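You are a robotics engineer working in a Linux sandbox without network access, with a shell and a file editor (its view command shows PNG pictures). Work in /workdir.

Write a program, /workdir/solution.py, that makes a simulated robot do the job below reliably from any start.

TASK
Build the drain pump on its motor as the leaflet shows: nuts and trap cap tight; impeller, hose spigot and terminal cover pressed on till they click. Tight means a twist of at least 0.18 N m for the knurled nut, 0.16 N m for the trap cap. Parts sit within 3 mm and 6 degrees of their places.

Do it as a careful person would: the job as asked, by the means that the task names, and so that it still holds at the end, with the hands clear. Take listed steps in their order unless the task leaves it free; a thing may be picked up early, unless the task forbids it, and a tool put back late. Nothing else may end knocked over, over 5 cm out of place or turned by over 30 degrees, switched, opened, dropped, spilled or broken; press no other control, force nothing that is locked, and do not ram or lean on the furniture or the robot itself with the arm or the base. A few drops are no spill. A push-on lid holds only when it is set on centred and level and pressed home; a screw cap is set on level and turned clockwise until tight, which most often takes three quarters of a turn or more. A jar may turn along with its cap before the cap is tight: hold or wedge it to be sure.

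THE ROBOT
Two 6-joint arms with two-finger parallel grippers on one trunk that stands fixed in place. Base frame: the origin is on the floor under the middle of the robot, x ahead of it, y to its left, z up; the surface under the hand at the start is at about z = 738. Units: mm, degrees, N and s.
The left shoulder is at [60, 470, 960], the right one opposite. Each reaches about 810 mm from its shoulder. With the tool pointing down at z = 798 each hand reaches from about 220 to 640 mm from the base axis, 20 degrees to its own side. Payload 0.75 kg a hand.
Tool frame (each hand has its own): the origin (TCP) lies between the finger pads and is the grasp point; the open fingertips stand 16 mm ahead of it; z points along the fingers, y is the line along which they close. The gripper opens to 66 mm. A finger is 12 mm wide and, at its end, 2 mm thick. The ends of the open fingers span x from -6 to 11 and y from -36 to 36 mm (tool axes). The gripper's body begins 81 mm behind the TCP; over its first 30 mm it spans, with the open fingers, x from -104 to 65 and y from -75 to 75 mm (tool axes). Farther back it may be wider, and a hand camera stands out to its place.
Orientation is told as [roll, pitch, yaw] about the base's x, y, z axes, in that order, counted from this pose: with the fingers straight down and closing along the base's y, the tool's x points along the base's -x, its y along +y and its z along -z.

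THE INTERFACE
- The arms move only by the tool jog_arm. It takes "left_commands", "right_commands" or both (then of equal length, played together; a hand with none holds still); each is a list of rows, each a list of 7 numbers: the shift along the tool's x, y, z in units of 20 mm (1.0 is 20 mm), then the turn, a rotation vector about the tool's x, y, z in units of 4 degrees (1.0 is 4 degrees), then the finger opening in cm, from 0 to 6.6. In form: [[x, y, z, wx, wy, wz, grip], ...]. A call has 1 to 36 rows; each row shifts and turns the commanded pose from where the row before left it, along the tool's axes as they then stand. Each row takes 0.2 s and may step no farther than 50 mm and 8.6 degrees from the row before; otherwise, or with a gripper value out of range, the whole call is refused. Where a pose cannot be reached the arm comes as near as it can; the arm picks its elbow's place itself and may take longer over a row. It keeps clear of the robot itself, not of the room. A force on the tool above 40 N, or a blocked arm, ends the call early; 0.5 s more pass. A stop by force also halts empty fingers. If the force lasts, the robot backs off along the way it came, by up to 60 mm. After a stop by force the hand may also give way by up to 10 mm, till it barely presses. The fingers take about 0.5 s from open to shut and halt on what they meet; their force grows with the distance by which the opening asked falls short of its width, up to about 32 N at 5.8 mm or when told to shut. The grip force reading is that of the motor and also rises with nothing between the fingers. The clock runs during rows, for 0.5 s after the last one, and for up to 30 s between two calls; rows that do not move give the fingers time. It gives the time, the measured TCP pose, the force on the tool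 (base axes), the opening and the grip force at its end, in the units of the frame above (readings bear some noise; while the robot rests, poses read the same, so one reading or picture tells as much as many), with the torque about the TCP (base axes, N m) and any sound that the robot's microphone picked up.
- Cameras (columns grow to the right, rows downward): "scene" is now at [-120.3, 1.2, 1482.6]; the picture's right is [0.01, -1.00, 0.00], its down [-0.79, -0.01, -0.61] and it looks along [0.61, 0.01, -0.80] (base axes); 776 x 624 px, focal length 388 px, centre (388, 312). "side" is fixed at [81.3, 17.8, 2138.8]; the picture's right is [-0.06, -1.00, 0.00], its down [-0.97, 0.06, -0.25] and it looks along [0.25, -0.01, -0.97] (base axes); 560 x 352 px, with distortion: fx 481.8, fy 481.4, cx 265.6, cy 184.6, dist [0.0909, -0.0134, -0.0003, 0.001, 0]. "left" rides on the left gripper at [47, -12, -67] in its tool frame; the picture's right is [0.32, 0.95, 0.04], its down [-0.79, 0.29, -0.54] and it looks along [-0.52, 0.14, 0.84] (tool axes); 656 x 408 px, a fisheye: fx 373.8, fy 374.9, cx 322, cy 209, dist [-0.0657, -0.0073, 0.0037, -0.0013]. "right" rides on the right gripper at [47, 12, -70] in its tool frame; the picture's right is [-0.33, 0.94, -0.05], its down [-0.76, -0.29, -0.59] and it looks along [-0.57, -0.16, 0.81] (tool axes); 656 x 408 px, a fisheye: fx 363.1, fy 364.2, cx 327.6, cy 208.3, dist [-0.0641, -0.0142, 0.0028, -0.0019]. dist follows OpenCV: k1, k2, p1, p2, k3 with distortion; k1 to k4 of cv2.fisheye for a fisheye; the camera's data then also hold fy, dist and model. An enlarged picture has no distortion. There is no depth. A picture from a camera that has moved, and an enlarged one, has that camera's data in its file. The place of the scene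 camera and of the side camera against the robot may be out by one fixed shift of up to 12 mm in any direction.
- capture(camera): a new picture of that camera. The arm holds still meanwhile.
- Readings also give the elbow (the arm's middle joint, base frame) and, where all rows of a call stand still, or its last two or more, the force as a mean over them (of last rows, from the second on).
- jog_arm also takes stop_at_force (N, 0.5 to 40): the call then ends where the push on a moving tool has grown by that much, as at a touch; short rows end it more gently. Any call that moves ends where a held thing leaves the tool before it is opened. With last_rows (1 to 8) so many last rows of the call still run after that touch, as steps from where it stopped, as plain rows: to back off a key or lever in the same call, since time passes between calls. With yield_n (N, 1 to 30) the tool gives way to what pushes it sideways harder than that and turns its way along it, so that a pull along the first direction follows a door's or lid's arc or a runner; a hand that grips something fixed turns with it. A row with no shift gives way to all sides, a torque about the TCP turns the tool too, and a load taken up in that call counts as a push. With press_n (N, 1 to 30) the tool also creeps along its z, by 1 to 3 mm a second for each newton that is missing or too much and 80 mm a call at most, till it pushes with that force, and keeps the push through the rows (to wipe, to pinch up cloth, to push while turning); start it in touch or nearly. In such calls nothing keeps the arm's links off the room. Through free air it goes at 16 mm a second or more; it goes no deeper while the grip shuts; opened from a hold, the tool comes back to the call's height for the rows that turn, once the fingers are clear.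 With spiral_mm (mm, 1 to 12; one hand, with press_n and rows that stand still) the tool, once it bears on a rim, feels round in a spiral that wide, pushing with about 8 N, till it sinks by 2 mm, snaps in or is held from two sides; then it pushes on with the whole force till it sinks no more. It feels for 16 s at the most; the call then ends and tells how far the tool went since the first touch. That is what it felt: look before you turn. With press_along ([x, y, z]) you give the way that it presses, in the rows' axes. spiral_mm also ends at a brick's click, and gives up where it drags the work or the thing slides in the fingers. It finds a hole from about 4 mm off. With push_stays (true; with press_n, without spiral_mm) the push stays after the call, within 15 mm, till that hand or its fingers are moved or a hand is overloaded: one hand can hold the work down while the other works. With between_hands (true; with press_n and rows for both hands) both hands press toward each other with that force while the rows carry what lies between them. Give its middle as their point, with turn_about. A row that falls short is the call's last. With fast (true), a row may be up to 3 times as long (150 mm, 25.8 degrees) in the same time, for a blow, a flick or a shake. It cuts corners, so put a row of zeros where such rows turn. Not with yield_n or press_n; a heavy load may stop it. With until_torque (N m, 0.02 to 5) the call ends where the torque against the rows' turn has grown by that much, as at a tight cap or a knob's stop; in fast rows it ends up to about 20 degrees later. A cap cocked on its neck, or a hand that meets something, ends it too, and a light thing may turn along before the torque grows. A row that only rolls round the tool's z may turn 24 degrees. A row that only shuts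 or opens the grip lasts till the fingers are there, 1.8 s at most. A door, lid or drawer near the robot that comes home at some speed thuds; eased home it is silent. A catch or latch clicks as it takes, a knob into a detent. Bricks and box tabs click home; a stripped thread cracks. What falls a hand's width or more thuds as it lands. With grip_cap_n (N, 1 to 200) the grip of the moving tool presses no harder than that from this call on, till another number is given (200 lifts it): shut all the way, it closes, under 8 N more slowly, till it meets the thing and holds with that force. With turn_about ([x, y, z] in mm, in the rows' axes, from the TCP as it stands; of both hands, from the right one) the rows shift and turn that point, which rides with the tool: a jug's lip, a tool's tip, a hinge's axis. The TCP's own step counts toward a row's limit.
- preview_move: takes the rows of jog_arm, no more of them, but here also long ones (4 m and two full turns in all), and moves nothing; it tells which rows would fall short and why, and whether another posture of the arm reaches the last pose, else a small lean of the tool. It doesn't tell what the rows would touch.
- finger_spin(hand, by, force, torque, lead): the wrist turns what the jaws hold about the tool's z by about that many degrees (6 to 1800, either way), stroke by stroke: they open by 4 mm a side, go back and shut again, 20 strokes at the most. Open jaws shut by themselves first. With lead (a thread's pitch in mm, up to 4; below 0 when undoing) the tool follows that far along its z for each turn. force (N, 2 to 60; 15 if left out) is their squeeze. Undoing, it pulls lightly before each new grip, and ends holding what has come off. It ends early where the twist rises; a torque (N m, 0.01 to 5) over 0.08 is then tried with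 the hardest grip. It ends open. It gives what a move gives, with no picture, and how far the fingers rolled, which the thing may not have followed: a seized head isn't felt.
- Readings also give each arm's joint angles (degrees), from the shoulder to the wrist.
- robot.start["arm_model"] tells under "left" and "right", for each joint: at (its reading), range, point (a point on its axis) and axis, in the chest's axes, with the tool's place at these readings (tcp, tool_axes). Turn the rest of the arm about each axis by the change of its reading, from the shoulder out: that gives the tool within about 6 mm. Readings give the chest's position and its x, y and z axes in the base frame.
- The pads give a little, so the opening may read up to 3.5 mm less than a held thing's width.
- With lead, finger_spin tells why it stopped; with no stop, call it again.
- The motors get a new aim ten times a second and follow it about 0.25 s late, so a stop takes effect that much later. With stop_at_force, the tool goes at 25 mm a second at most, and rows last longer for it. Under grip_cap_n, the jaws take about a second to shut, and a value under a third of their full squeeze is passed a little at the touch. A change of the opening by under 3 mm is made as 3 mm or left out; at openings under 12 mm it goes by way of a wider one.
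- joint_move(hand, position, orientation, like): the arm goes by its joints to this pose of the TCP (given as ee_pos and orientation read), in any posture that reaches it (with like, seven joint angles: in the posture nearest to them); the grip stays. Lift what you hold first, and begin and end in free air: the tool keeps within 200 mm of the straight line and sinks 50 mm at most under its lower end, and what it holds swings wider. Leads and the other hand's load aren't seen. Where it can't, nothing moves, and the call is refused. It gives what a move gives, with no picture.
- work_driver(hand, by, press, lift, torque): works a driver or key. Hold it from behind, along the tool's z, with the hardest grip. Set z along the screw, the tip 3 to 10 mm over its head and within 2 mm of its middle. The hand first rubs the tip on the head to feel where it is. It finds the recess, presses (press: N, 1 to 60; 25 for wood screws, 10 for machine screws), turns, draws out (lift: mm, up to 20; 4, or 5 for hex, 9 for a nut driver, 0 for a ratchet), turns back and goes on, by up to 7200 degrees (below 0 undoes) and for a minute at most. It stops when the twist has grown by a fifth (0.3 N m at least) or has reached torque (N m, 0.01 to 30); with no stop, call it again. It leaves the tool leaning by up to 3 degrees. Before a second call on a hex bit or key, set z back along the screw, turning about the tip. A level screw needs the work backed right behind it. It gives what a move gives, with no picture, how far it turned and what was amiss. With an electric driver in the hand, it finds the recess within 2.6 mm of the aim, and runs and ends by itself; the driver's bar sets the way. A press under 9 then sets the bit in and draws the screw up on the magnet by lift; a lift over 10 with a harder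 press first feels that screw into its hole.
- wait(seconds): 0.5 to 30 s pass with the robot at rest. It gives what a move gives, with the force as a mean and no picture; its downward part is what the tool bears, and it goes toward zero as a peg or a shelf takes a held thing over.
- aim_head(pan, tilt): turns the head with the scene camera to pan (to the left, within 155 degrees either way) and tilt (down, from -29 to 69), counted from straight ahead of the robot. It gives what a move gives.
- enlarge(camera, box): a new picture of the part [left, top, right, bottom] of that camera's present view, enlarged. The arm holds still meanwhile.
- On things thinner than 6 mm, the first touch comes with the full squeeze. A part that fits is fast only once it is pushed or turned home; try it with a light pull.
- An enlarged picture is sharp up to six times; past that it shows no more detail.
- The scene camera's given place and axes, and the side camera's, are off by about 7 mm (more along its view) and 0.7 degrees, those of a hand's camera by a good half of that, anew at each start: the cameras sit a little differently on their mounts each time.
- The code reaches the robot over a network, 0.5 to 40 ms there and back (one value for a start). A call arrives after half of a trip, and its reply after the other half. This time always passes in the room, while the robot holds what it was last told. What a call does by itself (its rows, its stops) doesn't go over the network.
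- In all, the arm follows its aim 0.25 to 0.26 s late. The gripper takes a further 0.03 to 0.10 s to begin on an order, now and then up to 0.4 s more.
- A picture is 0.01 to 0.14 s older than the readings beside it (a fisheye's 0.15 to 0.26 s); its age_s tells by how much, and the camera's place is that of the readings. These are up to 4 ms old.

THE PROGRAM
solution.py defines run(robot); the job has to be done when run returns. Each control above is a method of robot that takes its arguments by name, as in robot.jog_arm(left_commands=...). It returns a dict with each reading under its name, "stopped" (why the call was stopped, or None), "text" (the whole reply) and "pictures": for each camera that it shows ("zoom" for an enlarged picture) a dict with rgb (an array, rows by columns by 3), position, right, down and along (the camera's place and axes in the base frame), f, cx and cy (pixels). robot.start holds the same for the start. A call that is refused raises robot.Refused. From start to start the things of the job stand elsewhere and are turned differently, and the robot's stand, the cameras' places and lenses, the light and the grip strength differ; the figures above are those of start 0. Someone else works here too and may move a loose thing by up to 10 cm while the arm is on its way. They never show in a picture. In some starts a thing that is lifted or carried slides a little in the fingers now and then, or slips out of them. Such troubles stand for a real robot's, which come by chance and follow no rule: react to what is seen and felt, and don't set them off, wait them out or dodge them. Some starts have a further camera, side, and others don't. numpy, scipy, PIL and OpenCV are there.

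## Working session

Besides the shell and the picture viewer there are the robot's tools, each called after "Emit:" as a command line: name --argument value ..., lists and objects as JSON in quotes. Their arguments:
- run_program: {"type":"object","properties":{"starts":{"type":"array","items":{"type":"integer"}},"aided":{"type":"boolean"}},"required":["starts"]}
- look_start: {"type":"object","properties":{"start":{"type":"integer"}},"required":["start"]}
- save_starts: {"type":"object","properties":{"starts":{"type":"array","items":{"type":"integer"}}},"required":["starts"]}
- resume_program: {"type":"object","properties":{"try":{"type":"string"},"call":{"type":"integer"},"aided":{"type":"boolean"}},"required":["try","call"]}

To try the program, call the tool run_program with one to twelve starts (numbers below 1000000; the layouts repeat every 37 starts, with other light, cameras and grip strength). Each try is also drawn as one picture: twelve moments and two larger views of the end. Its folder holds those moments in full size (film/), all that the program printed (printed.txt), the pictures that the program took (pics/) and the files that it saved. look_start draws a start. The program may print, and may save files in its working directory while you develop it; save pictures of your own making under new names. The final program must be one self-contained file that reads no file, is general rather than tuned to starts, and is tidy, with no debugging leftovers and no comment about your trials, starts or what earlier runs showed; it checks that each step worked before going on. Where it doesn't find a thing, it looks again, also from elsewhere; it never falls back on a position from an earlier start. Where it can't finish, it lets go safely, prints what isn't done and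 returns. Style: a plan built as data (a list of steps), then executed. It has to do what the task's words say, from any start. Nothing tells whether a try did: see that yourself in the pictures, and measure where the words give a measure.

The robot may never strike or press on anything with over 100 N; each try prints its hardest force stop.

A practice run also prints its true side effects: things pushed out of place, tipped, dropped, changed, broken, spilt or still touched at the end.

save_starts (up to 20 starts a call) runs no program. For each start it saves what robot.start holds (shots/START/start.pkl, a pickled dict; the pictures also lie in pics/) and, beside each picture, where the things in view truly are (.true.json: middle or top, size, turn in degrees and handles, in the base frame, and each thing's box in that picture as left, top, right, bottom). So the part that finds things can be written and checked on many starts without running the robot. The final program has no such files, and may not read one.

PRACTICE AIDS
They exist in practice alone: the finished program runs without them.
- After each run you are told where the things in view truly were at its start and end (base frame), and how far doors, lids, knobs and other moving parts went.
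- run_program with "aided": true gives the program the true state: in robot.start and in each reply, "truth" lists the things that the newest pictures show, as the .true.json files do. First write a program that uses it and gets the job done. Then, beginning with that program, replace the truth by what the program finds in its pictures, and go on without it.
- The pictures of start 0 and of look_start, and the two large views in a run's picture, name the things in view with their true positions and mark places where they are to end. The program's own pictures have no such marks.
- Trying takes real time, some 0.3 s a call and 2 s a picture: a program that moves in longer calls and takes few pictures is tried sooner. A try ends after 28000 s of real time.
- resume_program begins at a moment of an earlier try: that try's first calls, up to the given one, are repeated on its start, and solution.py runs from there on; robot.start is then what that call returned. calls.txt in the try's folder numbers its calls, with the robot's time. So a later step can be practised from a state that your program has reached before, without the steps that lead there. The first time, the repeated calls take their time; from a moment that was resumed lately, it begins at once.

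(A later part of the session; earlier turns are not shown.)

```bash
cd /workdir && cat src/c_parts.py src/f_arm.py
```

```text
# ---------------------------------------------------------------- the pump, at its nominal size

STUDS = [tuple(60 * toward(angle * DEG)[:2]) for angle in (90, -35, 215)]
AXIS, OUTLET, TERMINALS = (0, 0), tuple(62 * toward(28 * DEG)[:2]), (0, -72.2)


def turned_part(*outline):
    return Model([(0, 0, outline)])


@functools.lru_cache(maxsize=None)
def squeezed_ring(inner, outer, height, bulge, dent):
    """A rubber ring that is pressed in from both sides along y, and stands out along x by a share of that."""
    def radius(round_radius, angle):
        return round_radius + dent * (bulge * math.cos(angle) ** 2 - math.sin(angle) ** 2)

    angles = np.linspace(0, 2 * math.pi, 25)
    rims = [[radius(r, a) * toward(a) + z * Z for a in angles] for r in (inner, outer) for z in (0.4, height - 0.4)]
    return Model(blockers=[(radius(inner, a) + 0.5, radius(outer, a) - 0.7, -outer / 8, outer / 8, 0.4, height - 0.4, a) for a in angles[1:]],
                 lines=[pair for rim in rims for pair in zip(rim, rim[1:])])


MOTOR = Model(
    [(0, 0, [(24, 6), (24, 46.6), (37, 46.6), (37, 54), (23.9, 54), (23.9, 56.8), (17.4, 56.8), (17, 45), (11, 45), (11, 12)])]
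    + [(x, y, [(6.9, 6), (6.9, 90.3), (3, 90.3), (3, 114), (2.2, 115), (0, 115)]) for x, y in STUDS],
    [(-75, 75, -105, 80, 5.5, 6, 0), (-24.2, 24.2, -90, -56, 42, 45.7, 0), (-14.2, 14.2, -79.3, -65, 45.7, 51.4, 0),
     (-44, 44, -90.4, -88.6, 6, 44.2, 0), (-44, 44, -45.3, -43.5, 6, 44.2, 0),
     (4, 10, -72.5, -71.9, 51.4, 60.8, 0), (-10, -4, -72.5, -71.9, 51.4, 60.8, 0)]
    + [(30, 68.5, -8.5, 8.5, 47, 53.7, heading(stud)) for stud in STUDS],
    [(-40, 40, -88, -46, 7, 42, 0), (-31, 31, -44, 12, 14, 35, 0), (-28, 28, -95, -90, 14, 35, 0)])
HOUSING = Model(
    [(0, 0, [(29.5, 0), (37, 0), (37, 46), (35, 48), (28, 48), (28, 64), (24, 64), (24, 75), (23, 76), (20.4, 76),
             (18.9, 74.5), (18.9, 42.4), (11.6, 42.4), (11.6, 40), (29.5, 40), (29.5, 0)]),
     (*OUTLET, [(0, 16), (16.6, 16), (16.6, 38), (13, 38), (13, 52.5), (12, 53.6), (10.6, 53.6), (9.4, 52.4), (9.4, 34), (0, 34)])]
    + [(x, y, [(3.7, 36), (10.6, 36), (10.6, 48), (3.7, 48), (3.7, 36)]) for x, y in STUDS],
    [(33, 54, -4.9, 4.9, 36.4, 47.6, heading(stud)) for stud in STUDS],
    [(33, 50, -8, 8, 18, 36, heading(OUTLET))])
ROTOR = turned_part((0, 0), (8, 0), (9.9, 2), (9.9, 32.3), (9.2, 33), (6.5, 33), (6.5, 53.9), (5.3, 55.1), (3, 55.1),
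                    (3, 63.3), (2.2, 64.2), (0, 64.2))
SEAL = turned_part((6.9, 0), (15.4, 0), (16.4, 1), (16.4, 14), (15.4, 15), (8.15, 15), (6.9, 13.75), (6.9, 0))
IMPELLER = Model([(0, 0, [(0, 0), (8, 0), (8, 20.5), (6.5, 22), (0, 22)])],
                 [(7, 22, -1.45, 1.45, 0.1, 11.8, yaw * DEG) for yaw in (45, 135, 225, 315)])
GASKET = turned_part((25, 0), (28.2, 0), (28.95, 0.8), (28.95, 7.4), (28.35, 8), (25.75, 8), (25, 7.2), (25, 0))
RUBBER = {GASKET: (25.1, 28.85, 8, 0.87), SEAL: (7.3, 16.2, 15, 0.45)}
NUT = turned_part((3.25, 0), (7, 0), (7, 5.2), (12.4, 5.2), (12.4, 14.95), (11.35, 16), (3.25, 16), (3.25, 0))
VALVE = turned_part((0, 0), (8, 0), (8.95, 1), (8.95, 20), (8.95, 22.5), (6, 26), (0, 26))
SPIGOT = turned_part((14.5, 0), (16.5, 0), (16.5, 29), (14.4, 31), (11.1, 31), (11.1, 51), (10, 52), (7.8, 52), (7.8, 27),
                     (13.4, 27), (13.4, 1.2), (14.5, 0))
STRAINER = turned_part((0, 0), (16.5, 0), (18.55, 1.6), (18.55, 39.4), (17.95, 40), (15.45, 40), (15.45, 3), (0, 3))
CAP = turned_part((0, 26), (24.5, 26), (24.5, 0), (27.95, 0), (27.95, 27.9), (26.95, 29), (0, 29))
COVER = Model([], [(-18, 18, -11, 11, 0, 20, 0), (-14.7, 14.7, -7.7, 7.7, 0, 3, 0)])
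BLOCK = Model([(0, 0, [(11, 20.02), (11, -0.02)])], [(-30, 30, -30, 30, 0, 20, 0)])

WOOD, BLACK, PALE, BLUE, GREEN, RED, YELLOW, UNSEEN = range(8)
# A grip is across the part's axis, which crosses the pads `ahead` of the tool's z. Rubber is held by a `dent`
# of so many mm. A cant of 90 degrees takes the part by its ends.
Grip = namedtuple("Grip", "height width ahead dent cant", defaults=(3.0, 0, 0))
# paint: a colour, then (colour, normal, offset) for what lies beyond a plane;
# postures: (tilt, spin) in degrees in which it can lie, the usual one first;
# period: the turn in degrees after which it fits again, 0 for any turn;
# pinch: the grip to fit the part with; waist: the grip to carry it with; squeeze in N
Kind = namedtuple("Kind", "name model paint postures period pinch waist squeeze", defaults=(None, None, 200))
UP, SIDE, OVER = (0, 0), (90, 0), (180, 0)
KINDS = {kind.name: kind for kind in [
    Kind("motor", MOTOR, [BLACK, (RED, -Y, 46), (PALE, -Z, -6.1)], [UP], 360),
    Kind("housing", HOUSING, [PALE], [UP], 360, Grip(75.3, 48), Grip(75.3, 48), 30),
    Kind("magnet rotor", ROTOR, [BLACK, (PALE, Z, 33.1)], [UP, SIDE], 0, Grip(50, 13), Grip(28, 20), 15),
    Kind("shaft seal", SEAL, [BLUE], [UP, SIDE], 0, Grip(13, 33, 3, 3.8), Grip(11, 33, 3, 3.8), 10),
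    Kind("impeller", IMPELLER, [PALE], [UP, SIDE, (135, 0)], 90, Grip(19.5, 16), Grip(20, 16), 30),
    Kind("gasket ring", GASKET, [RED], [UP], 0, Grip(7.3, 58, 3.3, 13), Grip(7.3, 58, 3.3, 13), 10),
    Kind("knurled nut", NUT, [BLACK], [UP, SIDE, OVER], 0, Grip(12.5, 25, 0), Grip(12.5, 25), 30),
    Kind("check valve", VALVE, [RED, (BLACK, Z, 20)], [UP, SIDE, OVER], 0, Grip(22, 18), Grip(16, 18), 12),
    Kind("hose spigot", SPIGOT, [PALE], [SIDE, UP, OVER], 0, Grip(40, 22), Grip(21, 33), 30),
    Kind("coin strainer", STRAINER, [GREEN], [UP, SIDE, OVER], 0, Grip(36, 37), Grip(28, 37), 12),
    Kind("trap cap", CAP, [BLACK], [UP, SIDE, OVER], 0, Grip(16, 56, 0), Grip(16, 56), 25),
    Kind("terminal cover", COVER, [YELLOW], [UP, SIDE, (90, 90), OVER], 180, Grip(14, 22), Grip(12, 22), 25),
    Kind("rotor block", BLOCK, [WOOD], [UP, SIDE], 90),
]}


# ---------------------------------------------------------------- the hand, in the tool's frame

# rail, hand camera, body with the spare camera mount, wrist: (x0, x1, half width, z0, z1)
HAND_BOXES = [(-30, 24, 77, -110, -79), (20, 64, 26, -92, -67), (-118, 24, 29, -150, -98), (-42, 42, 42, -240, -150)]
HAND_CORNERS = np.array([(x, y, z1) for x0, x1, half, _, z1 in HAND_BOXES for x in (x0, x1) for y in (-half, half)])
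PINCH = 10.0 * Z


def finger_edges(width):
    """The edges of both fingers that stand out in a hand camera's picture, in the tool's frame."""
    edges = [((-1.27, -0.07, 16), (-15.71, 3.96, -24)), ((8.61, 3.52, 14), (14.25, 15.76, -14)), ((8.21, -0.07, 16), (-1.27, -0.07, 16))]
    return Model(lines=[[(x, side * (width / 2 + y), z) for x, y, z in edge] for edge in edges for side in (-1, 1)])


def hand_room(points, opening):
    """How near a hand comes to any of these points of its tool frame; negative where it meets them."""
    x, y, z = points[:, 0], np.abs(points[:, 1]), points[:, 2]
    back = np.clip(16 - z, 0, 75)
    solids = [(x - 8.5 - 0.25 * back, -1.5 - 0.4 * back - x, y - opening / 2 - np.minimum(2.5 + 0.44 * back, 30), z - 16, -81 - z)]
    solids += [(x0 - x, x - x1, y - half, z0 - z, z - z1) for x0, x1, half, z0, z1 in HAND_BOXES]
    room = 200.0
    for gaps in solids:
        gaps = np.array(gaps)
        room = (np.linalg.norm(np.maximum(gaps, 0), axis=0) + np.minimum(gaps.max(0), 0)).min(initial=room)
    return room


# ---------------------------------------------------------------- one arm

class Trouble(Exception):
    """A move or a check did not come out as it should."""


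class Arm:
    """Drives one hand to true poses, allowing for the arm's errors and its joints' friction."""
    # joint zeros, joint gains, sag, link lengths, shoulder shift, shoulder tilt
    ERRORS = np.r_[np.array([1.5, 1.5, 1.5, 3, 2, 2]) * DEG, [0.007] * 6, [0.6 * DEG] * 2, 1.5, 1.5, 1.5, [3.0] * 3, [0.4 * DEG] * 2]
    SLACK = np.r_[[0.35] * 3, [0.08 * DEG] * 3]
    STIFFNESS = np.array([43.0, 125, 160, 12, 42, 9]) * 1000    # N mm per radian
    FRICTION = np.array([0.13, 1.25, 0.52, 0.12, 0.28, 0.2]) * DEG
    SAG = np.array([0, -1.5, -0.45, 0, 0, 0]) * DEG
    WIDE = 66.0

    def __init__(self, robot, belief, side):
        self.robot, self.belief, self.side = robot, belief, side
        self.sign = 1 if side == "left" else -1
        self.shoulder = np.add(robot.start["chest position"], robot.start["arm_model"][side]["point"][1])
        self.parking = pose((280, 500 * self.sign, 1070), FINGERS_DOWN)
        self.keys = [(side, "errors"), (side, "slack"), (side, "mount")]
        for key, deviation in zip(self.keys, (self.ERRORS, self.SLACK, np.r_[[3.5] * 3, [0.3 * DEG] * 3])):
            belief.reset(key, 0, deviation)
        self.q, self.opening, self.holding, self.sounds, self.trim = None, self.WIDE, 0.0, "", np.zeros((2, 6))
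        self.read(robot.start)
        self.aimed(self.q + self.band(self.q).mean(0))
        self.lens = robot.start["pictures"][side]
        self.bracket = inv(forward(self.q, self.shoulder)) @ View(self.lens).told

    def read(self, reply):
        side = self.side
        axes = Rotation.from_euler("xyz", reply[side + "_orientation"], degrees=True).as_matrix() @ FINGERS_DOWN
        q = inverse(pose(reply[side + "_ee_pos"], axes), self.shoulder)
        joints = np.delete(reply[side + "_joint angles"], 2) * DEG * [-self.sign, 1, 1, -self.sign, 1, -self.sign]
        q = joints if q is None or np.abs(q - joints).max() > 0.5 * DEG else q
        if self.q is not None:
            self.belief.fade(self.keys[1], math.exp(-0.05 - norm(q - self.q) / (25 * DEG)), self.SLACK)
        self.q, self.reply, self.width = q, reply, reply[side + "_width"]
        self.sounds += reply.get("heard") or ""

    def aimed(self, q):
        """Notes the joint angles that the robot is known to aim at."""
        self.aim, self.sent = q, forward(q, self.shoulder)

    def pose(self, q=None):
        """The true pose of the tool at these joint readings."""
        q = self.q if q is None else q
        zeros, gains, sag, longer, shift, tilt = np.split(self.belief[self.keys[0]], [6, 12, 14, 17, 20])
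        true = q + zeros + gains * (q - (0, 0.5, 1.2, 0, 1.5, 0))
        true[1:3] += sag * (self.load(q)[1:3] - 1)
        result = turned(forward(true, self.shoulder + shift, longer), (*tilt, 0), self.shoulder)
        return result @ twist(self.belief[self.keys[1]])

    def zeros(self):
        return self.belief[self.keys[0]][:6]

    def mount(self):
        return self.bracket @ twist(self.belief[self.keys[2]])

    def camera(self):
        return self.pose() @ self.mount()

    def joints_for(self, target):
        """The joint readings that put the tool truly at this pose, or None."""
        aim = shifted(target, -self.belief[self.keys[0]][17:20])
        for _ in range(4):
            q = inverse(aim, self.shoulder)
            if q is None:
                return None
            q = q - self.zeros()
            miss = target @ inv(self.pose(q))
            aim = miss @ aim
            if norm(apply(miss, target[:3, 3]) - target[:3, 3]) < 0.02:
                break
        return q if (q > JOINT_LOW).all() and (q < JOINT_HIGH).all() else None

    def raised(self, tool, height):
        """This pose at no less than that height, drawn in if it would be out of reach."""
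        tool = shifted(tool, Z * max(0.0, height - tool[2, 3]))
        wrist = tool[:3, 3] - HAND_LENGTH * tool[:3, 2] - self.shoulder
        return shifted(tool, -toward(heading(wrist)) * max(0.0, norm(wrist[:2]) - math.sqrt(596 ** 2 - wrist[2] ** 2)))

    @staticmethod
    def load(q):
        """Weight borne by each joint, as a share of that with the arm well out."""
        forearm = math.sin(q[1] + q[2])
        return np.array([1, 0.75 * math.sin(q[1] + 0.2) + 0.46 * forearm, forearm, 1, 1, 1])

    def band(self, q):
        """How far the command leads each joint when it turns down and when it turns up."""
        load = self.load(q)
        return self.trim + self.SAG * load + np.outer((-1, 1), self.FRICTION * (0.42 + 0.58 * load))

    def strain(self, q, force):
        """The joints' deflection under a force at the fingertips."""
        wrench = np.r_[force, np.cross(16 * self.pose(q)[:3, 2], force)]
        return jacobian(q + self.zeros(), self.shoulder).T @ wrench / self.STIFFNESS

    def call(self, rows, **options):
        rows = [[*map(float, row / np.repeat([20, 4], 3)), self.opening / 10] for row in rows]
        self.read(self.robot.jog_arm(**{self.side + "_commands": rows}, **options))
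        if self.reply["stopped"]:
            self.aimed(self.q)
            raise Trouble(f"the {self.side} arm was {self.reply['stopped']}")

    def home(self):
        """Goes to the parking place by its joints, after which the commanded pose is known exactly."""
        self.read(self.robot.joint_move(hand=self.side, position=self.parking[:3, 3].tolist(), orientation=[0, 0, 0]))
        self.aimed(inverse(self.parking, self.shoulder))

    def torque(self):
        """The torque that resists a clockwise roll."""
        return -float(self.reply[self.side + "_torque"] @ forward(self.q, self.shoulder)[:3, 2])

    def grip(self, opening, squeeze=200):
        self.opening = float(np.clip(opening, 0, self.WIDE))
        self.call(np.zeros((2, 6)), grip_cap_n=squeeze)

    def command(self, aims):
        """Sends joint commands as rows. The robot takes rows to 0.1 mm and 0.01 degrees, so each
        row makes up for the rounding of the one before."""
        rows, aims = [], list(aims)
        while aims:
            way, step = aims[0] - self.aim, untwist(inv(self.sent) @ forward(aims[0], self.shoulder))
            count = max(norm(step[:3]) / 46, norm(step[3:]) / (8.2 * DEG), np.abs(way).max() / (12 * DEG))
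            if not way[:5].any():
                step[:5], count = 0, abs(way[5]) / (23 * DEG)
            if count > 1:
                aims[:1] = [self.aim + way * share for share in np.linspace(0, 1, int(count) + 2)[1:]]
                continue
            rows.append(np.r_[step[:3].round(1), (step[3:] / DEG).round(2)])
            self.aim, self.sent = aims.pop(0), self.sent @ twist(rows[-1] * np.repeat([1, DEG], 3))
            if len(rows) == 36 or not aims:
                self.call(rows)
                rows = []

    def roll(self, by):
        """Turns the last joint alone by so many degrees."""
        self.command([self.aim + (0, 0, 0, 0, 0, by * DEG)])

    def follow(self, path, push=None):
        """Leads the joints along a path of readings; push (N) builds up along it."""
        aims, at, lead = [], self.q, np.clip(self.aim - self.q, *self.band(self.q))
        for i, q in enumerate(path):
            low, high = self.band(q)
            moving = np.abs(q - at) > 0.05 * DEG
            lead = np.where(moving, np.where(q > at, high, low), lead)
            at = np.where(moving, q, at)
            aims.append(q + lead)
            if push is not None:
                strain = self.strain(q, np.broadcast_to(push, (len(path), 3))[i])
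                aims[-1] = q + strain + np.where(moving, lead, np.clip(lead + 2 * strain, low, high))
        self.command(aims)

    def line(self, start, target, step=40.0):
        """Joint readings along the straight way between two true poses."""
        shift, turn = target[:3, 3] - start[:3, 3], rotvec(target[:3, :3] @ start[:3, :3].T)
        count = int(max(norm(shift) / step, norm(turn) / (7 * DEG))) + 1
        path = [self.joints_for(pose(start[:3, 3] + share * shift, rot(share * turn) @ start[:3, :3]))
                for share in np.arange(1, count + 1) / count]
        if any(q is None for q in path):
            raise Trouble("the way is out of reach")
        return path

    def move(self, target, step=15.0, push=None):
        self.follow(self.line(self.pose(), target, step), push)

    def lift(self, by, step=10.0):
        self.move(self.raised(self.pose(), self.pose()[2, 3] + by), step)

    def press(self, force):
        self.follow([self.q] * 2, -force * Z)

    def relax(self):
        """Takes the push out of the joints without moving them."""
        slack = self.q + self.band(self.q).mean(0)
        self.command([(self.aim + slack) / 2, slack])

    def settle(self, target, within, point=PINCH):
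        """Backs off upward and comes in again until a point of the tool rests over its place.
        The joints stick and slip, so every approach ends a little differently."""
        back = np.array([-0.35, -0.7, -0.9, 1.0, 1.6, -1.2]) * DEG
        q = self.line(target, target)[0]
        for attempt in range(9):
            miss = apply(self.pose(), point) - apply(target, point)
            if norm(miss * (1, 1, 0.35)) < within * (1 + 0.12 * attempt) and norm(rotvec(inv(target) @ self.pose())) < 1.2 * within * DEG:
                break
            self.follow([q + back * share for share in (1, 1, 0.6, 0.3, 0.1, 0)])
            gap = np.clip(q - self.q, -DEG, DEG)
            self.trim[(back < 0) * 1, range(6)] += gap * np.where(np.abs(gap) > 0.3 * np.abs(back), 0.6, 0.3)
            self.trim = np.clip(self.trim, -0.7 * DEG, 0.7 * DEG)
        log("  settle", attempt, miss, self.trim[(back < 0) * 1, range(6)] / DEG)  # dev

    def look(self, point, half_angle):
        """An enlarged picture round a point, with the fingers masked out."""
        self.read(self.robot.wait(seconds=0.5))
        x, y, z = apply(inv(self.camera()), point)
        bent = math.atan2(math.hypot(x, y), z) / max(math.hypot(x, y), 1e-6) * self.lens["f"]
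        rows, columns = self.lens["rgb"].shape[:2]
        half = half_angle * DEG * self.lens["f"]
        u, v = np.clip(self.lens["cx"] + bent * x, half, columns - half), np.clip(self.lens["cy"] + bent * y, 20, rows - 20)
        box = [int(u - half), int(v - 20), int(u + half), int(v + 20)]
        view = View(self.robot.enlarge(camera=self.side, box=box)["pictures"]["zoom"])
        outlines = [[(8.8, -0.5, 16.6), (-1.9, -0.5, 16.6), (8.8, 3.2, 16.6), (-28, 7, -56), (18, 22, -26), (10, 7, -50), (0, 30, -50)],
                    [(19, 7, -22), (22, 40, -20), (26, 7, -36), (28, 40, -36), (0, 7, -56), (0, 60, -50)]]
        for side, outline in itertools.product((-1, 1), outlines):
            corners = apply(inv(self.mount()), [(x, side * (self.width / 2 + y), z) for x, y, z in outline])
            cv2.fillConvexPoly(view.free, cv2.convexHull(view.project(corners).clip(-9000, 9000).astype(np.int32)), 0)
        return view
```

```bash
cd /workdir && cat src/g_world.py src/g_xfind.py src/h_plan.py
```

```text
# ---------------------------------------------------------------- the things on the bench

STAND = np.array([(181, y, z) for y in range(-650, 651, 10) for z in (780, 805, 835)], float)


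class Thing:
    """A part that rides on the table, on a hand or on the motor. `step` is the one that fitted it,
    `origin` holds the poses of tool and part when it was last taken from the table."""
    step = origin = None

    def __init__(self, kind, bench):
        self.kind, self.bench, self.parent, self.anchor = kind, bench, None, None

    @property
    def keys(self):
        return [self] + self.parent.keys

    @property
    def model(self):
        if self.kind.model in RUBBER and isinstance(self.parent, Arm):
            return squeezed_ring(*RUBBER[self.kind.model], round(self.kind.pinch.width - 0.3 - self.parent.width / self.bench.scale) / 2)
        return self.kind.model

    @property
    def loose(self):
        return self.parent is self.bench and self is not self.bench.motor

    def put(self, parent, where, shifts, turns):
        """Notes a new pose, unsure by so many mm and degrees in the parent's axes."""
        self.parent, self.anchor = parent, inv(parent.pose()) @ where
        self.bench.belief.reset(self, 0, np.zeros(6))
        self.loosen(shifts, turns)

    def loosen(self, shifts, turns):
        self.bench.belief.loosen(self, np.r_[np.broadcast_to(shifts, 3), np.broadcast_to(turns, 3) * DEG])

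    def pose(self):
        step = self.bench.belief[self]
        return self.parent.pose() @ pose(self.anchor[:3, 3] + step[:3], rot(step[3:]) @ self.anchor[:3, :3])

    def middle(self):
        return apply(self.pose(), Z * self.kind.model.height * self.bench.scale / 2)

    def cloud(self, where=None):
        return apply(self.pose() if where is None else where, self.kind.model.cloud * self.bench.scale)


class Bench:
    """The table and all that is known to stand on it."""
    keys = ["bench"]

    def __init__(self, belief):
        self.motor = Thing(KINDS["motor"], self)
        self.belief, self.things, self.fallen = belief, [self.motor], []
        self.clutter, self.ground = np.zeros((0, 3)), np.zeros((0, 2))
        belief.reset("bench", [1.0, 738.0], [0.05, 7.0])

    @property
    def scale(self):
        return self.belief["bench"][0]

    @property
    def top(self):
        return self.belief["bench"][1]

    @property
    def doubt(self):
        """How unsure the size of a thing in a picture is, as a share."""
        return self.belief.deviation("bench")[0] + 0.01

    def pose(self):
        return pose(Z * self.top)

    def missing(self, kind):
        return (len(STUDS) if kind.model is NUT else 1) - sum(thing.kind is kind for thing in self.things)

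    def nominal(self, where):
        return pose(where[:3, 3] / self.scale, where[:3, :3])

    def rest(self, thing, where, shift, turn):
        thing.put(self, where, (shift, shift, 0.15), (0.1, 0.1, turn))

    def obstacles(self, *but):
        """Points on everything that a hand has to keep clear of."""
        return np.vstack([STAND, self.clutter] + [thing.cloud() for thing in self.things if thing not in but])

    def see(self, eye, view, thing, least=0.33, search=True):
        """Fits a thing's model to a picture and learns from it; False if it is not there."""
        def predict():
            return self.nominal(inv(eye.camera()) @ thing.pose())

        keys, camera, model = list(dict.fromkeys(eye.keys + thing.keys + self.keys)), inv(eye.camera()), thing.model
        sight = unit(apply(camera, thing.middle()))
        others = [(other.kind.model, self.nominal(camera @ other.pose())) for other in self.things if other is not thing
                  and norm(np.cross(sight, apply(camera, other.middle()))) < model.radius + other.kind.model.radius + 35]
        before = predict()  # dev
        fit = (view.find if search else view.refine)(model, predict(), 1.3 * self.belief.spread(predict, keys), others)
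        fit = view.refine(model, fit.pose, spread_about(pose(Z * model.height / 2), 2.0, 1.5), others, widths=(2.0, 1.1))
        seen = fit.support > least and fit.count > 25 and self.belief.update(predict, keys, fit, max(model.radius, model.height / 3), 0.8 if thing.kind.model in RUBBER else 0.16)
        show(view, thing, fit, others, seen, before)  # dev
        return seen


# ---------------------------------------------------------------- finding things

class Head:
    """The scene camera."""
    keys = ["head"]

    def __init__(self, robot, belief):
        self.robot, self.belief, self.told = robot, belief, None
        belief.reset("head", 0, np.r_[8, 8, 11, [0.7 * DEG] * 3])

    def camera(self):
        return self.told @ twist(self.belief["head"])

    def look(self):
        """One picture of the whole table, put together from enlarged ones."""
        self.robot.aim_head(pan=0, tilt=53)
        self.robot.wait(seconds=0.5)
        picture = self.robot.capture(camera="scene")["pictures"]["scene"]
        whole = View(picture)
        self.told, (width, height) = whole.told, whole.size // 3 + 3
        bottom = int(min(whole.project(apply(inv(whole.told), (170, 0, 738)))[1], whole.size[1]))
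        boxes = [[int(left), int(top), int(left + width), int(top + height)] for left in np.linspace(0, whole.size[0] - width, 3)
                 for top in (max(bottom - 1.5 * height, 0), bottom - height)]
        return stitched(picture, boxes[0][1], bottom, [self.robot.enlarge(camera="scene", box=box)["pictures"]["zoom"] for box in boxes])


def stitched(picture, top, bottom, tiles):
    """Those rows of the picture at three times its size, with the tiles laid over it."""
    result = dict(picture, f=3 * picture["f"], cx=3 * picture["cx"], cy=3 * (picture["cy"] - top),
                  rgb=cv2.resize(picture["rgb"][top:bottom], None, fx=3, fy=3))
    for tile in tiles:
        k = result["f"] / tile["f"]
        move = [[k, 0, result["cx"] - 0.5 - k * (tile["cx"] - 0.5)], [0, k, result["cy"] - 0.5 - k * (tile["cy"] - 0.5)]]
        cv2.warpAffine(tile["rgb"], np.array(move), result["rgb"].shape[1::-1], result["rgb"], borderMode=cv2.BORDER_TRANSPARENT)
    return View(result)


class Chart:
    """A picture's colours laid out on the table's plane, a cell to a millimetre."""
    CORNER, SIZE, FARTHEST = np.array([150, -780]), (780, 1560), 860

    def __init__(self, bench, view, camera):
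        self.bench, self.view, self.camera, self.eye = bench, view, camera, camera[:3, 3]
        cells = np.dstack([*np.indices(self.SIZE, np.float32) + self.CORNER[:, None, None], np.full(self.SIZE, bench.top)]).astype(np.float32)
        seen = cv2.transform(cells, inv(camera)[:3])
        pixels = view.project(seen).astype(np.float32)
        clear = (cv2.remap(view.free, pixels, None, cv2.INTER_NEAREST) > 0) & (seen[..., 2] < 2.2 * (self.eye[2] - bench.top))
        clear &= cells[..., 0] + (self.eye[0] - cells[..., 0]) * (835 - bench.top) / (self.eye[2] - bench.top) > 178
        r, g, b = np.log(cv2.GaussianBlur(cv2.remap(view.rgb, pixels, None, cv2.INTER_LINEAR).astype(np.float32), (0, 0), 0.8) + 8).transpose(2, 0, 1)
        redness, warmth, light = r - g, (r + g) / 2 - b, np.maximum(r, g)
        middle = clear & (warmth > 0.15) & (np.abs(cells[..., 0] - 470) < 230) & (np.abs(cells[..., 1]) < 600)
        middle[0, 0] = True
        red, warm = np.median(redness[middle]), np.median(warmth[middle])
        plain = (middle & (np.abs(redness - red) < 0.12) & (np.abs(warmth - warm) < 0.2)).astype(np.float32)
        self.light = light - (cv2.blur(light * plain, (201, 201)) + 0.01 * np.median(light[middle])) / (cv2.blur(plain, (201, 201)) + 0.01)
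        self.colours = np.select(
            [~clear, (b - r > 0.5) & (b - g > 0.22), (redness < -0.27) & (g - b > 0.12), redness > max(0.5, red + 0.27),
             (self.light < -0.75) & (warmth < 0.75 * warm) | (self.light < -1.3), warmth < 0.55 * warm, (warmth > warm + 0.45) & (self.light > -0.6)],
            [UNSEEN, BLUE, GREEN, RED, BLACK, PALE, YELLOW], WOOD).astype(np.uint8)
        self.wood = self.colours == WOOD
        wide = cv2.morphologyEx(np.uint8(self.colours == BLACK), cv2.MORPH_OPEN, np.ones((1, 161)))
        self.colours[wide > 0] = UNSEEN
        _, patches = cv2.connectedComponents(cv2.morphologyEx(np.uint8(self.wood), cv2.MORPH_OPEN, np.ones((41, 41))))
        boards = np.uint8(np.isin(patches, np.unique(patches[middle])) & (patches > 0))
        self.table = cv2.fillConvexPoly(boards, cv2.convexHull(cv2.findNonZero(boards)), 1) if boards.any() else boards

    def cell(self, points):
        """The cells in front of which these points appear."""
        rays = points - self.eye
        return np.round(self.eye[:2] + rays[..., :2] * (self.bench.top - self.eye[2]) / rays[..., 2:] - self.CORNER).astype(np.int32)

    def cover(self, thing):
        outline = cv2.convexHull(self.cell(thing.cloud())[:, ::-1].copy())
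        self.colours[(cv2.dilate(cv2.fillConvexPoly(0 * self.colours, outline, 1), np.ones((5, 5))) > 0) & ~self.wood] = UNSEEN

    def shows(self, points):
        """The share of these points that are in open view."""
        cells = np.clip(self.cell(points), 0, np.subtract(self.SIZE, 1))
        return np.mean(self.colours[tuple(cells.T)] != UNSEEN)

    def blobs(self, kind, count):
        """The cells that look most like the middle of such a thing, with wood all round it."""
        size = int(1.3 * kind.model.radius + 0.35 * kind.model.height)
        if kind.paint == [WOOD]:
            slope = np.hypot(cv2.Sobel(self.light, -1, 1, 0), cv2.Sobel(self.light, -1, 0, 1))
            inner = np.clip(slope - np.percentile(slope[self.wood], 97), 0, 0.3) * 10 * cv2.erode(np.uint8(self.wood), np.ones((15, 15)))
        else:
            inner = np.isin(self.colours, kind.paint[:1] + [colour for colour, *_ in kind.paint[1:]])
            widest = 261 if kind.model is MOTOR else min(int(1.5 * size) + 20 | 1, 115)
            inner = inner * cv2.morphologyEx(np.uint8(~self.wood), cv2.MORPH_TOPHAT, np.ones((widest, widest)))
        inner = inner * self.table
        inner[self.FARTHEST - self.CORNER[0]:] = 0
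        mass = cv2.blur(cv2.blur(np.float32(inner), (size, size)), (size, size))
        _, _, boxes, middles = cv2.connectedComponentsWithStats(cv2.dilate(np.uint8(inner > 0), np.ones((5, 5))))
        cells = [*np.argwhere((mass > 0.04) & (mass >= cv2.dilate(mass, np.ones((size // 2 | 1,) * 2)))),
                 *middles[(boxes[:, 2:4].max(1) > 0.6 * size) & (boxes[:, 2:4].max(1) < 2.6 * size), ::-1].astype(int)]
        merit, found = mass * cv2.blur(np.float32(self.wood | (self.colours == UNSEEN)), (2 * size + 50,) * 2) ** 2, []
        for cell in sorted(cells, key=lambda cell: -merit[tuple(cell)]):
            if merit[tuple(cell)] > 0.012 and all(norm(cell - other) > size / 3 for other in found):
                found.append(cell)
        return found[:count]

    def placed(self, kind, cell, axes):
        """The pose with these axes in which the thing rests on the table and appears at that cell."""
        middle = axes[:, 2] * kind.model.height * self.bench.scale / 2
        height = middle[2] - (kind.model.cloud @ axes[2]).min(initial=0) * self.bench.scale
        ray = np.r_[cell + self.CORNER, self.bench.top] - self.eye
        return pose(self.eye + ray * (1 + height / ray[2]) - middle, axes)

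    def match(self, kind, cell, axes, riders):
        """Slides the thing's painted outline round a cell. Gives the best likeness and the pose there."""
        size = math.hypot(kind.model.radius, kind.model.height / 2)
        step = int(size / 42) + 1
        half, play = int((1.25 * size + 9) / step), int((12 + 0.35 * size) / step)
        grid = (np.indices((2 * half + 1,) * 2).reshape(2, -1).T - half) * step + cell + self.CORNER
        where = self.placed(kind, cell, axes)
        nearest, paint = np.full(len(grid), np.inf), np.full(len(grid), WOOD)
        for part, offset in [(kind, np.eye(4))] + riders:
            eye, points = (apply(inv(where @ offset), p) / self.bench.scale for p in (self.eye, np.c_[grid, 0 * paint + self.bench.top]))
            share = part.model.first_hit(eye, points)
            hit = np.flatnonzero(share < nearest)
            nearest[hit], paint[hit] = share[hit], part.paint[0]
            for colour, normal, beyond in part.paint[1:]:
                paint[hit[(eye + share[hit, None] * (points[hit] - eye)) @ normal > beyond]] = colour
        paint = paint.reshape(2 * half + 1, -1)
        rim = np.abs(cv2.distanceTransform(np.uint8(paint == WOOD), cv2.DIST_L2, 3) - 3.5) < 2.1
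        rows, columns = (np.clip(at + step * np.arange(-half - play, half + play + 1), 0, most - 1) for at, most in zip(cell, self.SIZE))
        patch = self.colours[np.ix_(rows, columns)]
        layers = [(np.select([patch == WOOD, patch == UNSEEN], [0, -0.1], -0.8), rim / rim.sum())]
        layers += [(np.select([patch == WOOD, patch == UNSEEN, patch == colour], [0, 0.55, 1], 0.45), (paint == colour) / (paint != WOOD).sum())
                   for colour in np.unique(paint)[1:]]
        _, best, _, at = cv2.minMaxLoc(sum(cv2.matchTemplate(np.float32(seen), np.float32(shape), cv2.TM_CCORR) for seen, shape in layers))
        return best, self.placed(kind, cell + step * (np.array(at[::-1]) - play), axes)

    def sighting(self, kind, cell, riders=()):
        """The likeness and the pose of such a thing near that cell, by its colours and then by its edges."""
        guesses = []
        for rank, (tip, spin) in enumerate(kind.postures):
            full = 360 if tip % 180 else kind.period or 1
            turns = [rot(Z * yaw * DEG) @ rot(Y * tip * DEG) @ rot(Z * spin * DEG) for yaw in range(0, full, 15)]
            if kind.paint == [WOOD]:
                guesses += [(0.6, self.placed(kind, cell, axes), rank, 11) for axes in turns[:12]]
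            else:
                guesses += [(*guess, rank, 2.5) for guess in sorted((self.match(kind, cell, axes, list(riders)) for axes in turns), key=lambda guess: -guess[0])[:3]]
        least, results = max(0.5, max(guess[0] for guess in guesses) - 0.12), [(-math.inf, 0.0, None)]
        for likeness, where, rank, shift in guesses:
            if likeness > least:
                spread = spread_about(pose(Z * kind.model.height / 2, where[:3, :3].T), (shift, shift, 0), (0, 0, 6))
                start = self.bench.nominal(inv(self.camera) @ where)
                fit = self.view.find(kind.model, start, np.c_[spread, np.r_[inv(start)[:3, 3] * self.bench.doubt, 0, 0, 0]])
                found = self.camera @ fit.pose
                where = self.placed(kind, self.cell(apply(found, Z * kind.model.height / 2)), found[:3, :3])
                results.append((likeness + (fit.support - 0.3) * (fit.count / 150) ** 0.4 - (0.02 if kind in self.bench.fallen else 0.15) * bool(rank), likeness + fit.support, where))
        return max(results, key=lambda result: result[0])[1:]

    def clutter(self):
< truncated lines 262-293 >
...tor.parent:
        motor.loosen((2, 2, 0), (0, 0, 1))
    if not motor.parent or chart.shows(motor.cloud()) > 0.75 and not bench.see(eye, view, motor, 0.4):
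        riders = [(thing.kind, inv(motor.pose()) @ thing.pose()) for thing in bench.things if thing.parent is motor]
        score, where = max([(0, None)] + [chart.sighting(motor.kind, cell, riders) for cell in chart.blobs(motor.kind, 3)], key=lambda found: found[0])
        if score > 1.1:
            bench.rest(motor, where, 30, 5)
        if score <= 1.1 or not bench.see(eye, view, motor):
            raise Trouble("the motor is not in sight")
        chart = Chart(bench, view, eye.camera())
    for thing in sorted(bench.things, key=lambda thing: (thing.loose, -thing.kind.model.radius)):
        if thing.loose and chart.shows(thing.cloud()) > 0.75 and not bench.see(eye, view, thing, 0.4):
            bench.things.remove(thing)
        else:
            chart.cover(thing)
    for least in (1.4, 1.12):
        sightings = [(*chart.sighting(kind, cell), kind) for kind in KINDS.values() if bench.missing(kind)
                     for cell in chart.blobs(kind, (2 if least > 1.3 else 7) + 2 * bench.missing(kind))]
        for score, where, kind in sorted(sightings, key=lambda found: -found[0]):
            if score > least and bench.missing(kind) and chart.shows(apply(where, kind.model.cloud)) > (0.3 if score > 1.45 else 0.7) \
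                    and not any(other is kind and norm(place - where[:3, 3]) < 30 for other, place in ruled_out):
                thing = Thing(kind, bench)
                bench.things.append(thing)
                bench.rest(thing, where, 25, 6)
                bench.see(eye, view, thing, search=False)
                chart.cover(thing)
                log("found", kind.name, score, thing.middle(), tilt(where))  # dev
    return chart


# ---------------------------------------------------------------- choosing holds and ways

Hold = namedtuple("Hold", "arm lean yaw grip")
Pull = namedtuple("Pull", "cost hold post stage goal swept in_the_way")
YAWS = range(0, 360, 15)
UPRIGHT_REACH, POST_GRIP = 562, Grip(69, 13.8)
LEANS = (0, 15, 28, 34, 40, 46, 52)
CARRY_LEANS = (*LEANS, 62, 75, 90, 105, 118, 128, 134, 140, 146, 160, 180, -40, -90, -140)


class Planner:
    def __init__(self, bench, arms):
        self.bench, self.arms = bench, arms

    def grasp(self, hold):
        """The tool's pose in the frame of the part that it holds."""
        axes = rot(X * hold.grip.cant * DEG) @ rot(-Y * hold.lean * DEG) @ FINGERS_DOWN
        pinch = pose(Z * ((hold.grip.height - 6) * self.bench.scale + 6), axes)
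        return upright((0, 0, 0), hold.yaw * DEG) @ pinch @ pose(-PINCH - hold.grip.ahead * X)

    def width(self, kind, hold):
        return self.bench.scale * (36 if kind.model is COVER and 45 < hold.yaw % 180 < 135 else hold.grip.width)

    def effort(self, arm, tool, opening, obstacles):
        """How awkward this pose is for the arm; infinite where it is out of reach or blocked."""
        wrist = tool[:3, 3] - HAND_LENGTH * tool[:3, 2] - arm.shoulder
        span = max(norm(wrist), norm(wrist + 30 * Z))
        if tool[2, 2] > -0.5 or abs(tool[2, 1]) > 0.55 or not 150 < span < 594:
            return math.inf
        q = inverse(tool, arm.shoulder) - arm.zeros()
        if (q < JOINT_LOW + JOINT_MARGIN).any() or (q > JOINT_HIGH - JOINT_MARGIN).any() or q[4] < 15 * DEG or abs(q[3]) > 110 * DEG:
            return math.inf
        room = min(hand_room(apply(inv(tool), obstacles), opening), apply(tool, HAND_CORNERS)[:, 2].min() - self.bench.top)
        if tool[0, 3] < 340:
            # The robot keeps its hands off its own stand by its readings, not by their true place.
            room = min(room, hand_room(apply(inv(forward(q, arm.shoulder)), STAND), Arm.WIDE) - 8)
        if room < 1.5 or apply(tool, 14 * Z)[2] - abs(tool[2, 1]) * opening / 2 < self.bench.top + 1:
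            return math.inf
        return 30 / room + max(0, span - 560) / 25 + (q[5] / 2) ** 4 + 3 * (1 + tool[2, 2]) + 6 * abs(tool[2, 1]) + 0.15 / q[4] ** 2

    def holds(self, kind, where, grip, leans, obstacles, yaws=None):
        """All ways of holding a part at this pose, with their efforts."""
        obstacles = obstacles[np.hypot(*(obstacles - where[:3, 3])[:, :2].T) < 260]
        yaws = yaws or (YAWS[::6] if kind.model is COVER else YAWS)
        options = {}
        arms = [arm for arm in self.arms if norm((where[:3, 3] - arm.shoulder)[:2]) < 790]
        leans = [lean for lean in leans if abs(abs(lean) - tilt(where)) < 60]
        for arm, lean, yaw in itertools.product(arms, leans, yaws):
            hold = Hold(arm, lean, yaw, grip)
            effort = self.effort(arm, where @ self.grasp(hold), min(self.width(kind, hold) + 8, Arm.WIDE), obstacles)
            if effort < math.inf:
                options[hold] = effort
        return options

    @staticmethod
    def matches(first, second, period=0):
        """(effort, hold, hold) for the best way of going from each first hold to a second one."""
        def key(hold):
            return hold._replace(yaw=hold.yaw % period if period else 0)

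        best = {key(hold): hold for hold in sorted(second, key=second.get, reverse=True)}
        return [(effort + second[best[key(hold)]], hold, best[key(hold)]) for hold, effort in first.items() if key(hold) in best]

    def spots(self, thing, obstacles):
        """Free places on the table: the roomiest in each zone of the arms' reach, and many more."""
        grid = self.bench.ground[(np.abs(self.bench.ground - (425, 0)) < (175, 500)).all(1)]
        room = cKDTree(obstacles[:, :2]).query(grid)[0] - max(thing.kind.model.radius, 22) * self.bench.scale
        for other in self.bench.things:
            if other is not thing:
                outline = cv2.convexHull(other.cloud()[:, :2].astype(np.float32))
                near = np.flatnonzero(np.hypot(*(grid - other.middle()[:2]).T) < other.kind.model.radius)
                room[[i for i in near if cv2.pointPolygonTest(outline, tuple(grid[i]), False) > 0]] = 0
        merit = np.minimum(room, 60) - 0.03 * np.hypot(*(grid - thing.middle()[:2]).T)
        far = [np.hypot(*(grid - arm.shoulder[:2]).T) for arm in self.arms]
        found = {}
        for (own, other), (near, reach) in itertools.product((far, far[::-1]), [(560, 560), (560, 650), (560, 700), (650, 650), (470, 2000)]):
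            fits = np.flatnonzero((own < near) & (own > 330) & (other < reach) & (room > 14))
            if len(fits):
                found[fits[merit[fits].argmax()]] = True
        more = []
        for i in np.argsort(np.maximum(*far) - 4 * np.minimum(room, 35)):
            if room[i] > 8 and len(more) < 45 and np.hypot(*(grid[more] - grid[i]).T).min(initial=99) > 40:
                more.append(i)
        return grid[list(found)], grid[more]

    def resting(self, thing, spot, axes):
        where = pose((*spot, 0), axes) @ pose(-Z * thing.kind.model.height / 2)
        return shifted(where, Z * (self.bench.top - thing.cloud(where)[:, 2].min()))

    def carry_holds(self, kind, where, obstacles):
        """All ways of holding a part at this pose to move it over the table."""
        holds = self.holds(kind, where, kind.waist, CARRY_LEANS, obstacles)
        if kind.model is COVER:
            askew = self.holds(kind, where, kind.waist, LEANS, obstacles, [*YAWS[1::6], *YAWS[5::6]])
            holds.update({hold: effort + 4.5 for hold, effort in askew.items()})
        if abs(tilt(where) - 90) < 10 and kind.model.height < 55 and not kind.model.lines:
            for cant in (-90, 90):
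                ends = self.holds(kind, where, kind.waist._replace(height=kind.model.height / 2, width=kind.model.height, cant=cant), (0,), obstacles)
                holds.update({hold: effort + 6 for hold, effort in ends.items()})
        return holds

    def first_hop(self, thing, remaining, keep_out=None):
        """The first of the fewest moves over the table after which the part stands well.
        remaining(pose) is the effort left from such a pose. Gives the hold, and the pose and hold to set it down."""
        kind, obstacles = thing.kind, self.bench.obstacles(thing)
        picks, period = self.carry_holds(kind, thing.pose(), obstacles), kind.period
        best, more = self.spots(thing, obstacles if keep_out is None else np.vstack([obstacles, keep_out]))
        standing = [rot(Z * yaw * DEG) for yaw in range(0, period or 1, 30)]
        lying = [rot(Z * yaw * DEG) @ rot(Y * 90 * DEG) for yaw in (45, 135, 225, 315) if tilt(thing.pose()) > 20]
        stops, efforts = [], []
        for spots, postures in ((best, standing), (more, standing), (best, lying)) if picks else ():
            for spot, axes in itertools.product(spots, postures):
                where = self.resting(thing, spot, axes)
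                stops.append((where, {hold: effort for hold, effort in self.carry_holds(kind, where, obstacles).items() if effort < 8}))
                efforts.append(remaining(where) if tilt(axes) < 20 or keep_out is not None else math.inf)
            for _ in range(3):
                onward = {}
                for (where, holds), rest in zip(stops, efforts):
                    for hold, effort in holds.items():
                        if effort + rest < onward.get(hold, (math.inf,))[0]:
                            onward[hold] = effort + rest, where
                totals = {hold: effort for hold, (effort, _) in onward.items()}
                efforts = [min([rest] + [8 + match[0] for match in self.matches(holds, totals, period)]) for (_, holds), rest in zip(stops, efforts)]
            ways = self.matches(picks, totals, period)
            if ways:
                _, pick, place = min(ways, key=lambda way: way[0])
                return pick, onward[place][1], place
        raise Trouble(f"no way to move the {kind.name}")

    def shortfall(self, where, sites):
        """How far the worst of these sites lies beyond an upright hand's reach, with the motor at this pose."""
        def distance(arm, site):
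            out = (apply(where, np.array([*site, 0]) * self.bench.scale) - arm.shoulder)[:2]
            # The axis keeps well inside, which leaves room to pass parts between the hands.
            # The wrist cannot turn its camera straight outward, so the hand leans out over a cover on the far side.
            return norm(out) + 62 * (site == AXIS or site == TERMINALS and unit(out) @ where[:2, 1] < -0.91)

        return max(min(distance(arm, site) for arm in self.arms) for site in set(sites)) - UPRIGHT_REACH

    def pull(self, sites):
        """The best way to draw the motor by a post toward a shoulder until these sites are within reach."""
        bench, motor, pulls = self.bench, self.bench.motor, []
        loose = [thing for thing in bench.things if thing.loose]
        fixed = bench.obstacles(*[thing for thing in loose if thing.kind.waist])
        plate = np.array(list(itertools.product(np.linspace(-75, 75, 11), np.linspace(-105, 80, 13), [0]))) * bench.scale
        for arm, stud in itertools.product(self.arms, STUDS):
            post, poses = pose(np.array([*stud, 0]) * bench.scale), [motor.pose()]
            foot = (poses[0] @ post)[:3, 3]
            way = unit((arm.shoulder - foot) * (1, 1, 0))
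            while len(poses) < 34 and self.shortfall(poses[-1], sites) > -8:
                balance = apply(poses[-1], -20 * Y)
                poses.append(shifted(turned(poses[-1], np.cross((poses[-1] @ post)[:3, 3] - balance, way) * 8e-4, balance), 10 * way))
            holds = self.holds(motor.kind, poses[0] @ post, POST_GRIP, LEANS, fixed[np.hypot(*(fixed - foot)[:, :2].T) > 8.5])
            efforts, stages = {}, {}
            for hold in (hold for hold in holds if hold.arm is arm and (foot - poses[0][:3, 3]) @ way > -47):
                # The post creeps out of fingers that close across the pull, so these draw it a short way only.
                tool = poses[0] @ post @ self.grasp(hold)
                across = abs(np.cross(way, tool[:3, 1])[2])
                count = sum(norm(rotvec(inv(poses[0]) @ where)) < 28 * DEG for where in poses[:16 if across < 0.55 else 7])
                stages[hold] = [shifted(tool, 10 * i * way) for i in range(count)]
                swung = motor.cloud(poses[count - 1])[np.hypot(*(MOTOR.cloud[:, :2] - stud).T) > 8.5]
                efforts[hold] = holds[hold] + 15 * across ** 2 + self.effort(arm, stages[hold][-1], 22, np.vstack([swung, bench.obstacles(*bench.things)]))
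            if min(efforts.values(), default=math.inf) < math.inf:
                hold, swept = min(efforts, key=efforts.get), np.vstack([apply(where, plate) for where in poses[::-2]])
                room = {thing: cKDTree(swept[:, :2]).query(thing.cloud()[:, :2])[0] for thing in loose}
                hands = [inv(tool) for tool in stages[hold][::-2]]
                ahead = [thing for thing in loose if (thing.middle() - motor.middle()) @ way > 0]
                in_the_way = [thing for thing in ahead if thing.kind.waist
                              and min(room[thing].min() - 18, *(hand_room(apply(hand, thing.cloud()), 40) - 10 for hand in hands)) < 0]
                rubbing = sum(np.mean(room[thing] < 12) ** 0.5 for thing in ahead if not thing.kind.waist)
                overhang = cKDTree(bench.ground).query(apply(poses[-1], plate)[:, :2])[0].max()
                cost = (10 * len(poses) + 4 * efforts[hold] + 1.5 * norm(rotvec(inv(poses[0]) @ poses[-1])) / DEG + 0.12 * max(0, overhang - 30) ** 2
                        + sum(20 + 1.2 * thing.kind.model.radius for thing in in_the_way) + 1500 * rubbing)
                pulls.append(Pull(cost, hold, post, poses[len(stages[hold]) - 1], poses[-1], swept, in_the_way))
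        if not pulls:
            raise Trouble("the motor is out of reach")
        return min(pulls, key=lambda pull: pull.cost)

    def way(self, arm, target, load=None):
        """Joint readings up, across at a clear height and down to the target."""
        start, obstacles = arm.pose(), self.bench.obstacles(load)
        tree = cKDTree(obstacles)
        carried = apply(inv(start), load.cloud()[::3]) if load else np.array([PINCH])
        for height in self.bench.top + np.arange(70, 400, 30):
            up, over = arm.raised(start, height), arm.raised(target, height)
            rise, first, fall = arm.line(start, up), arm.line(over, over)[0], arm.line(over, target, 25.0)
            count = int(max(norm((over - up)[:3, 3]) / 36, np.abs(first - rise[-1]).max() / (7 * DEG))) + 1
            across = [rise[-1] + (first - rise[-1]) * i / count for i in range(count + 1)]
            if all(hand_room(apply(inv(tool), obstacles), arm.WIDE) > 24 and tree.query(apply(tool, carried), distance_upper_bound=26)[0].min() > 26
                   and apply(tool, carried)[:, 2].min() > self.bench.top + 35 for tool in map(arm.pose, across)):
                break
        return rise + across + fall
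```

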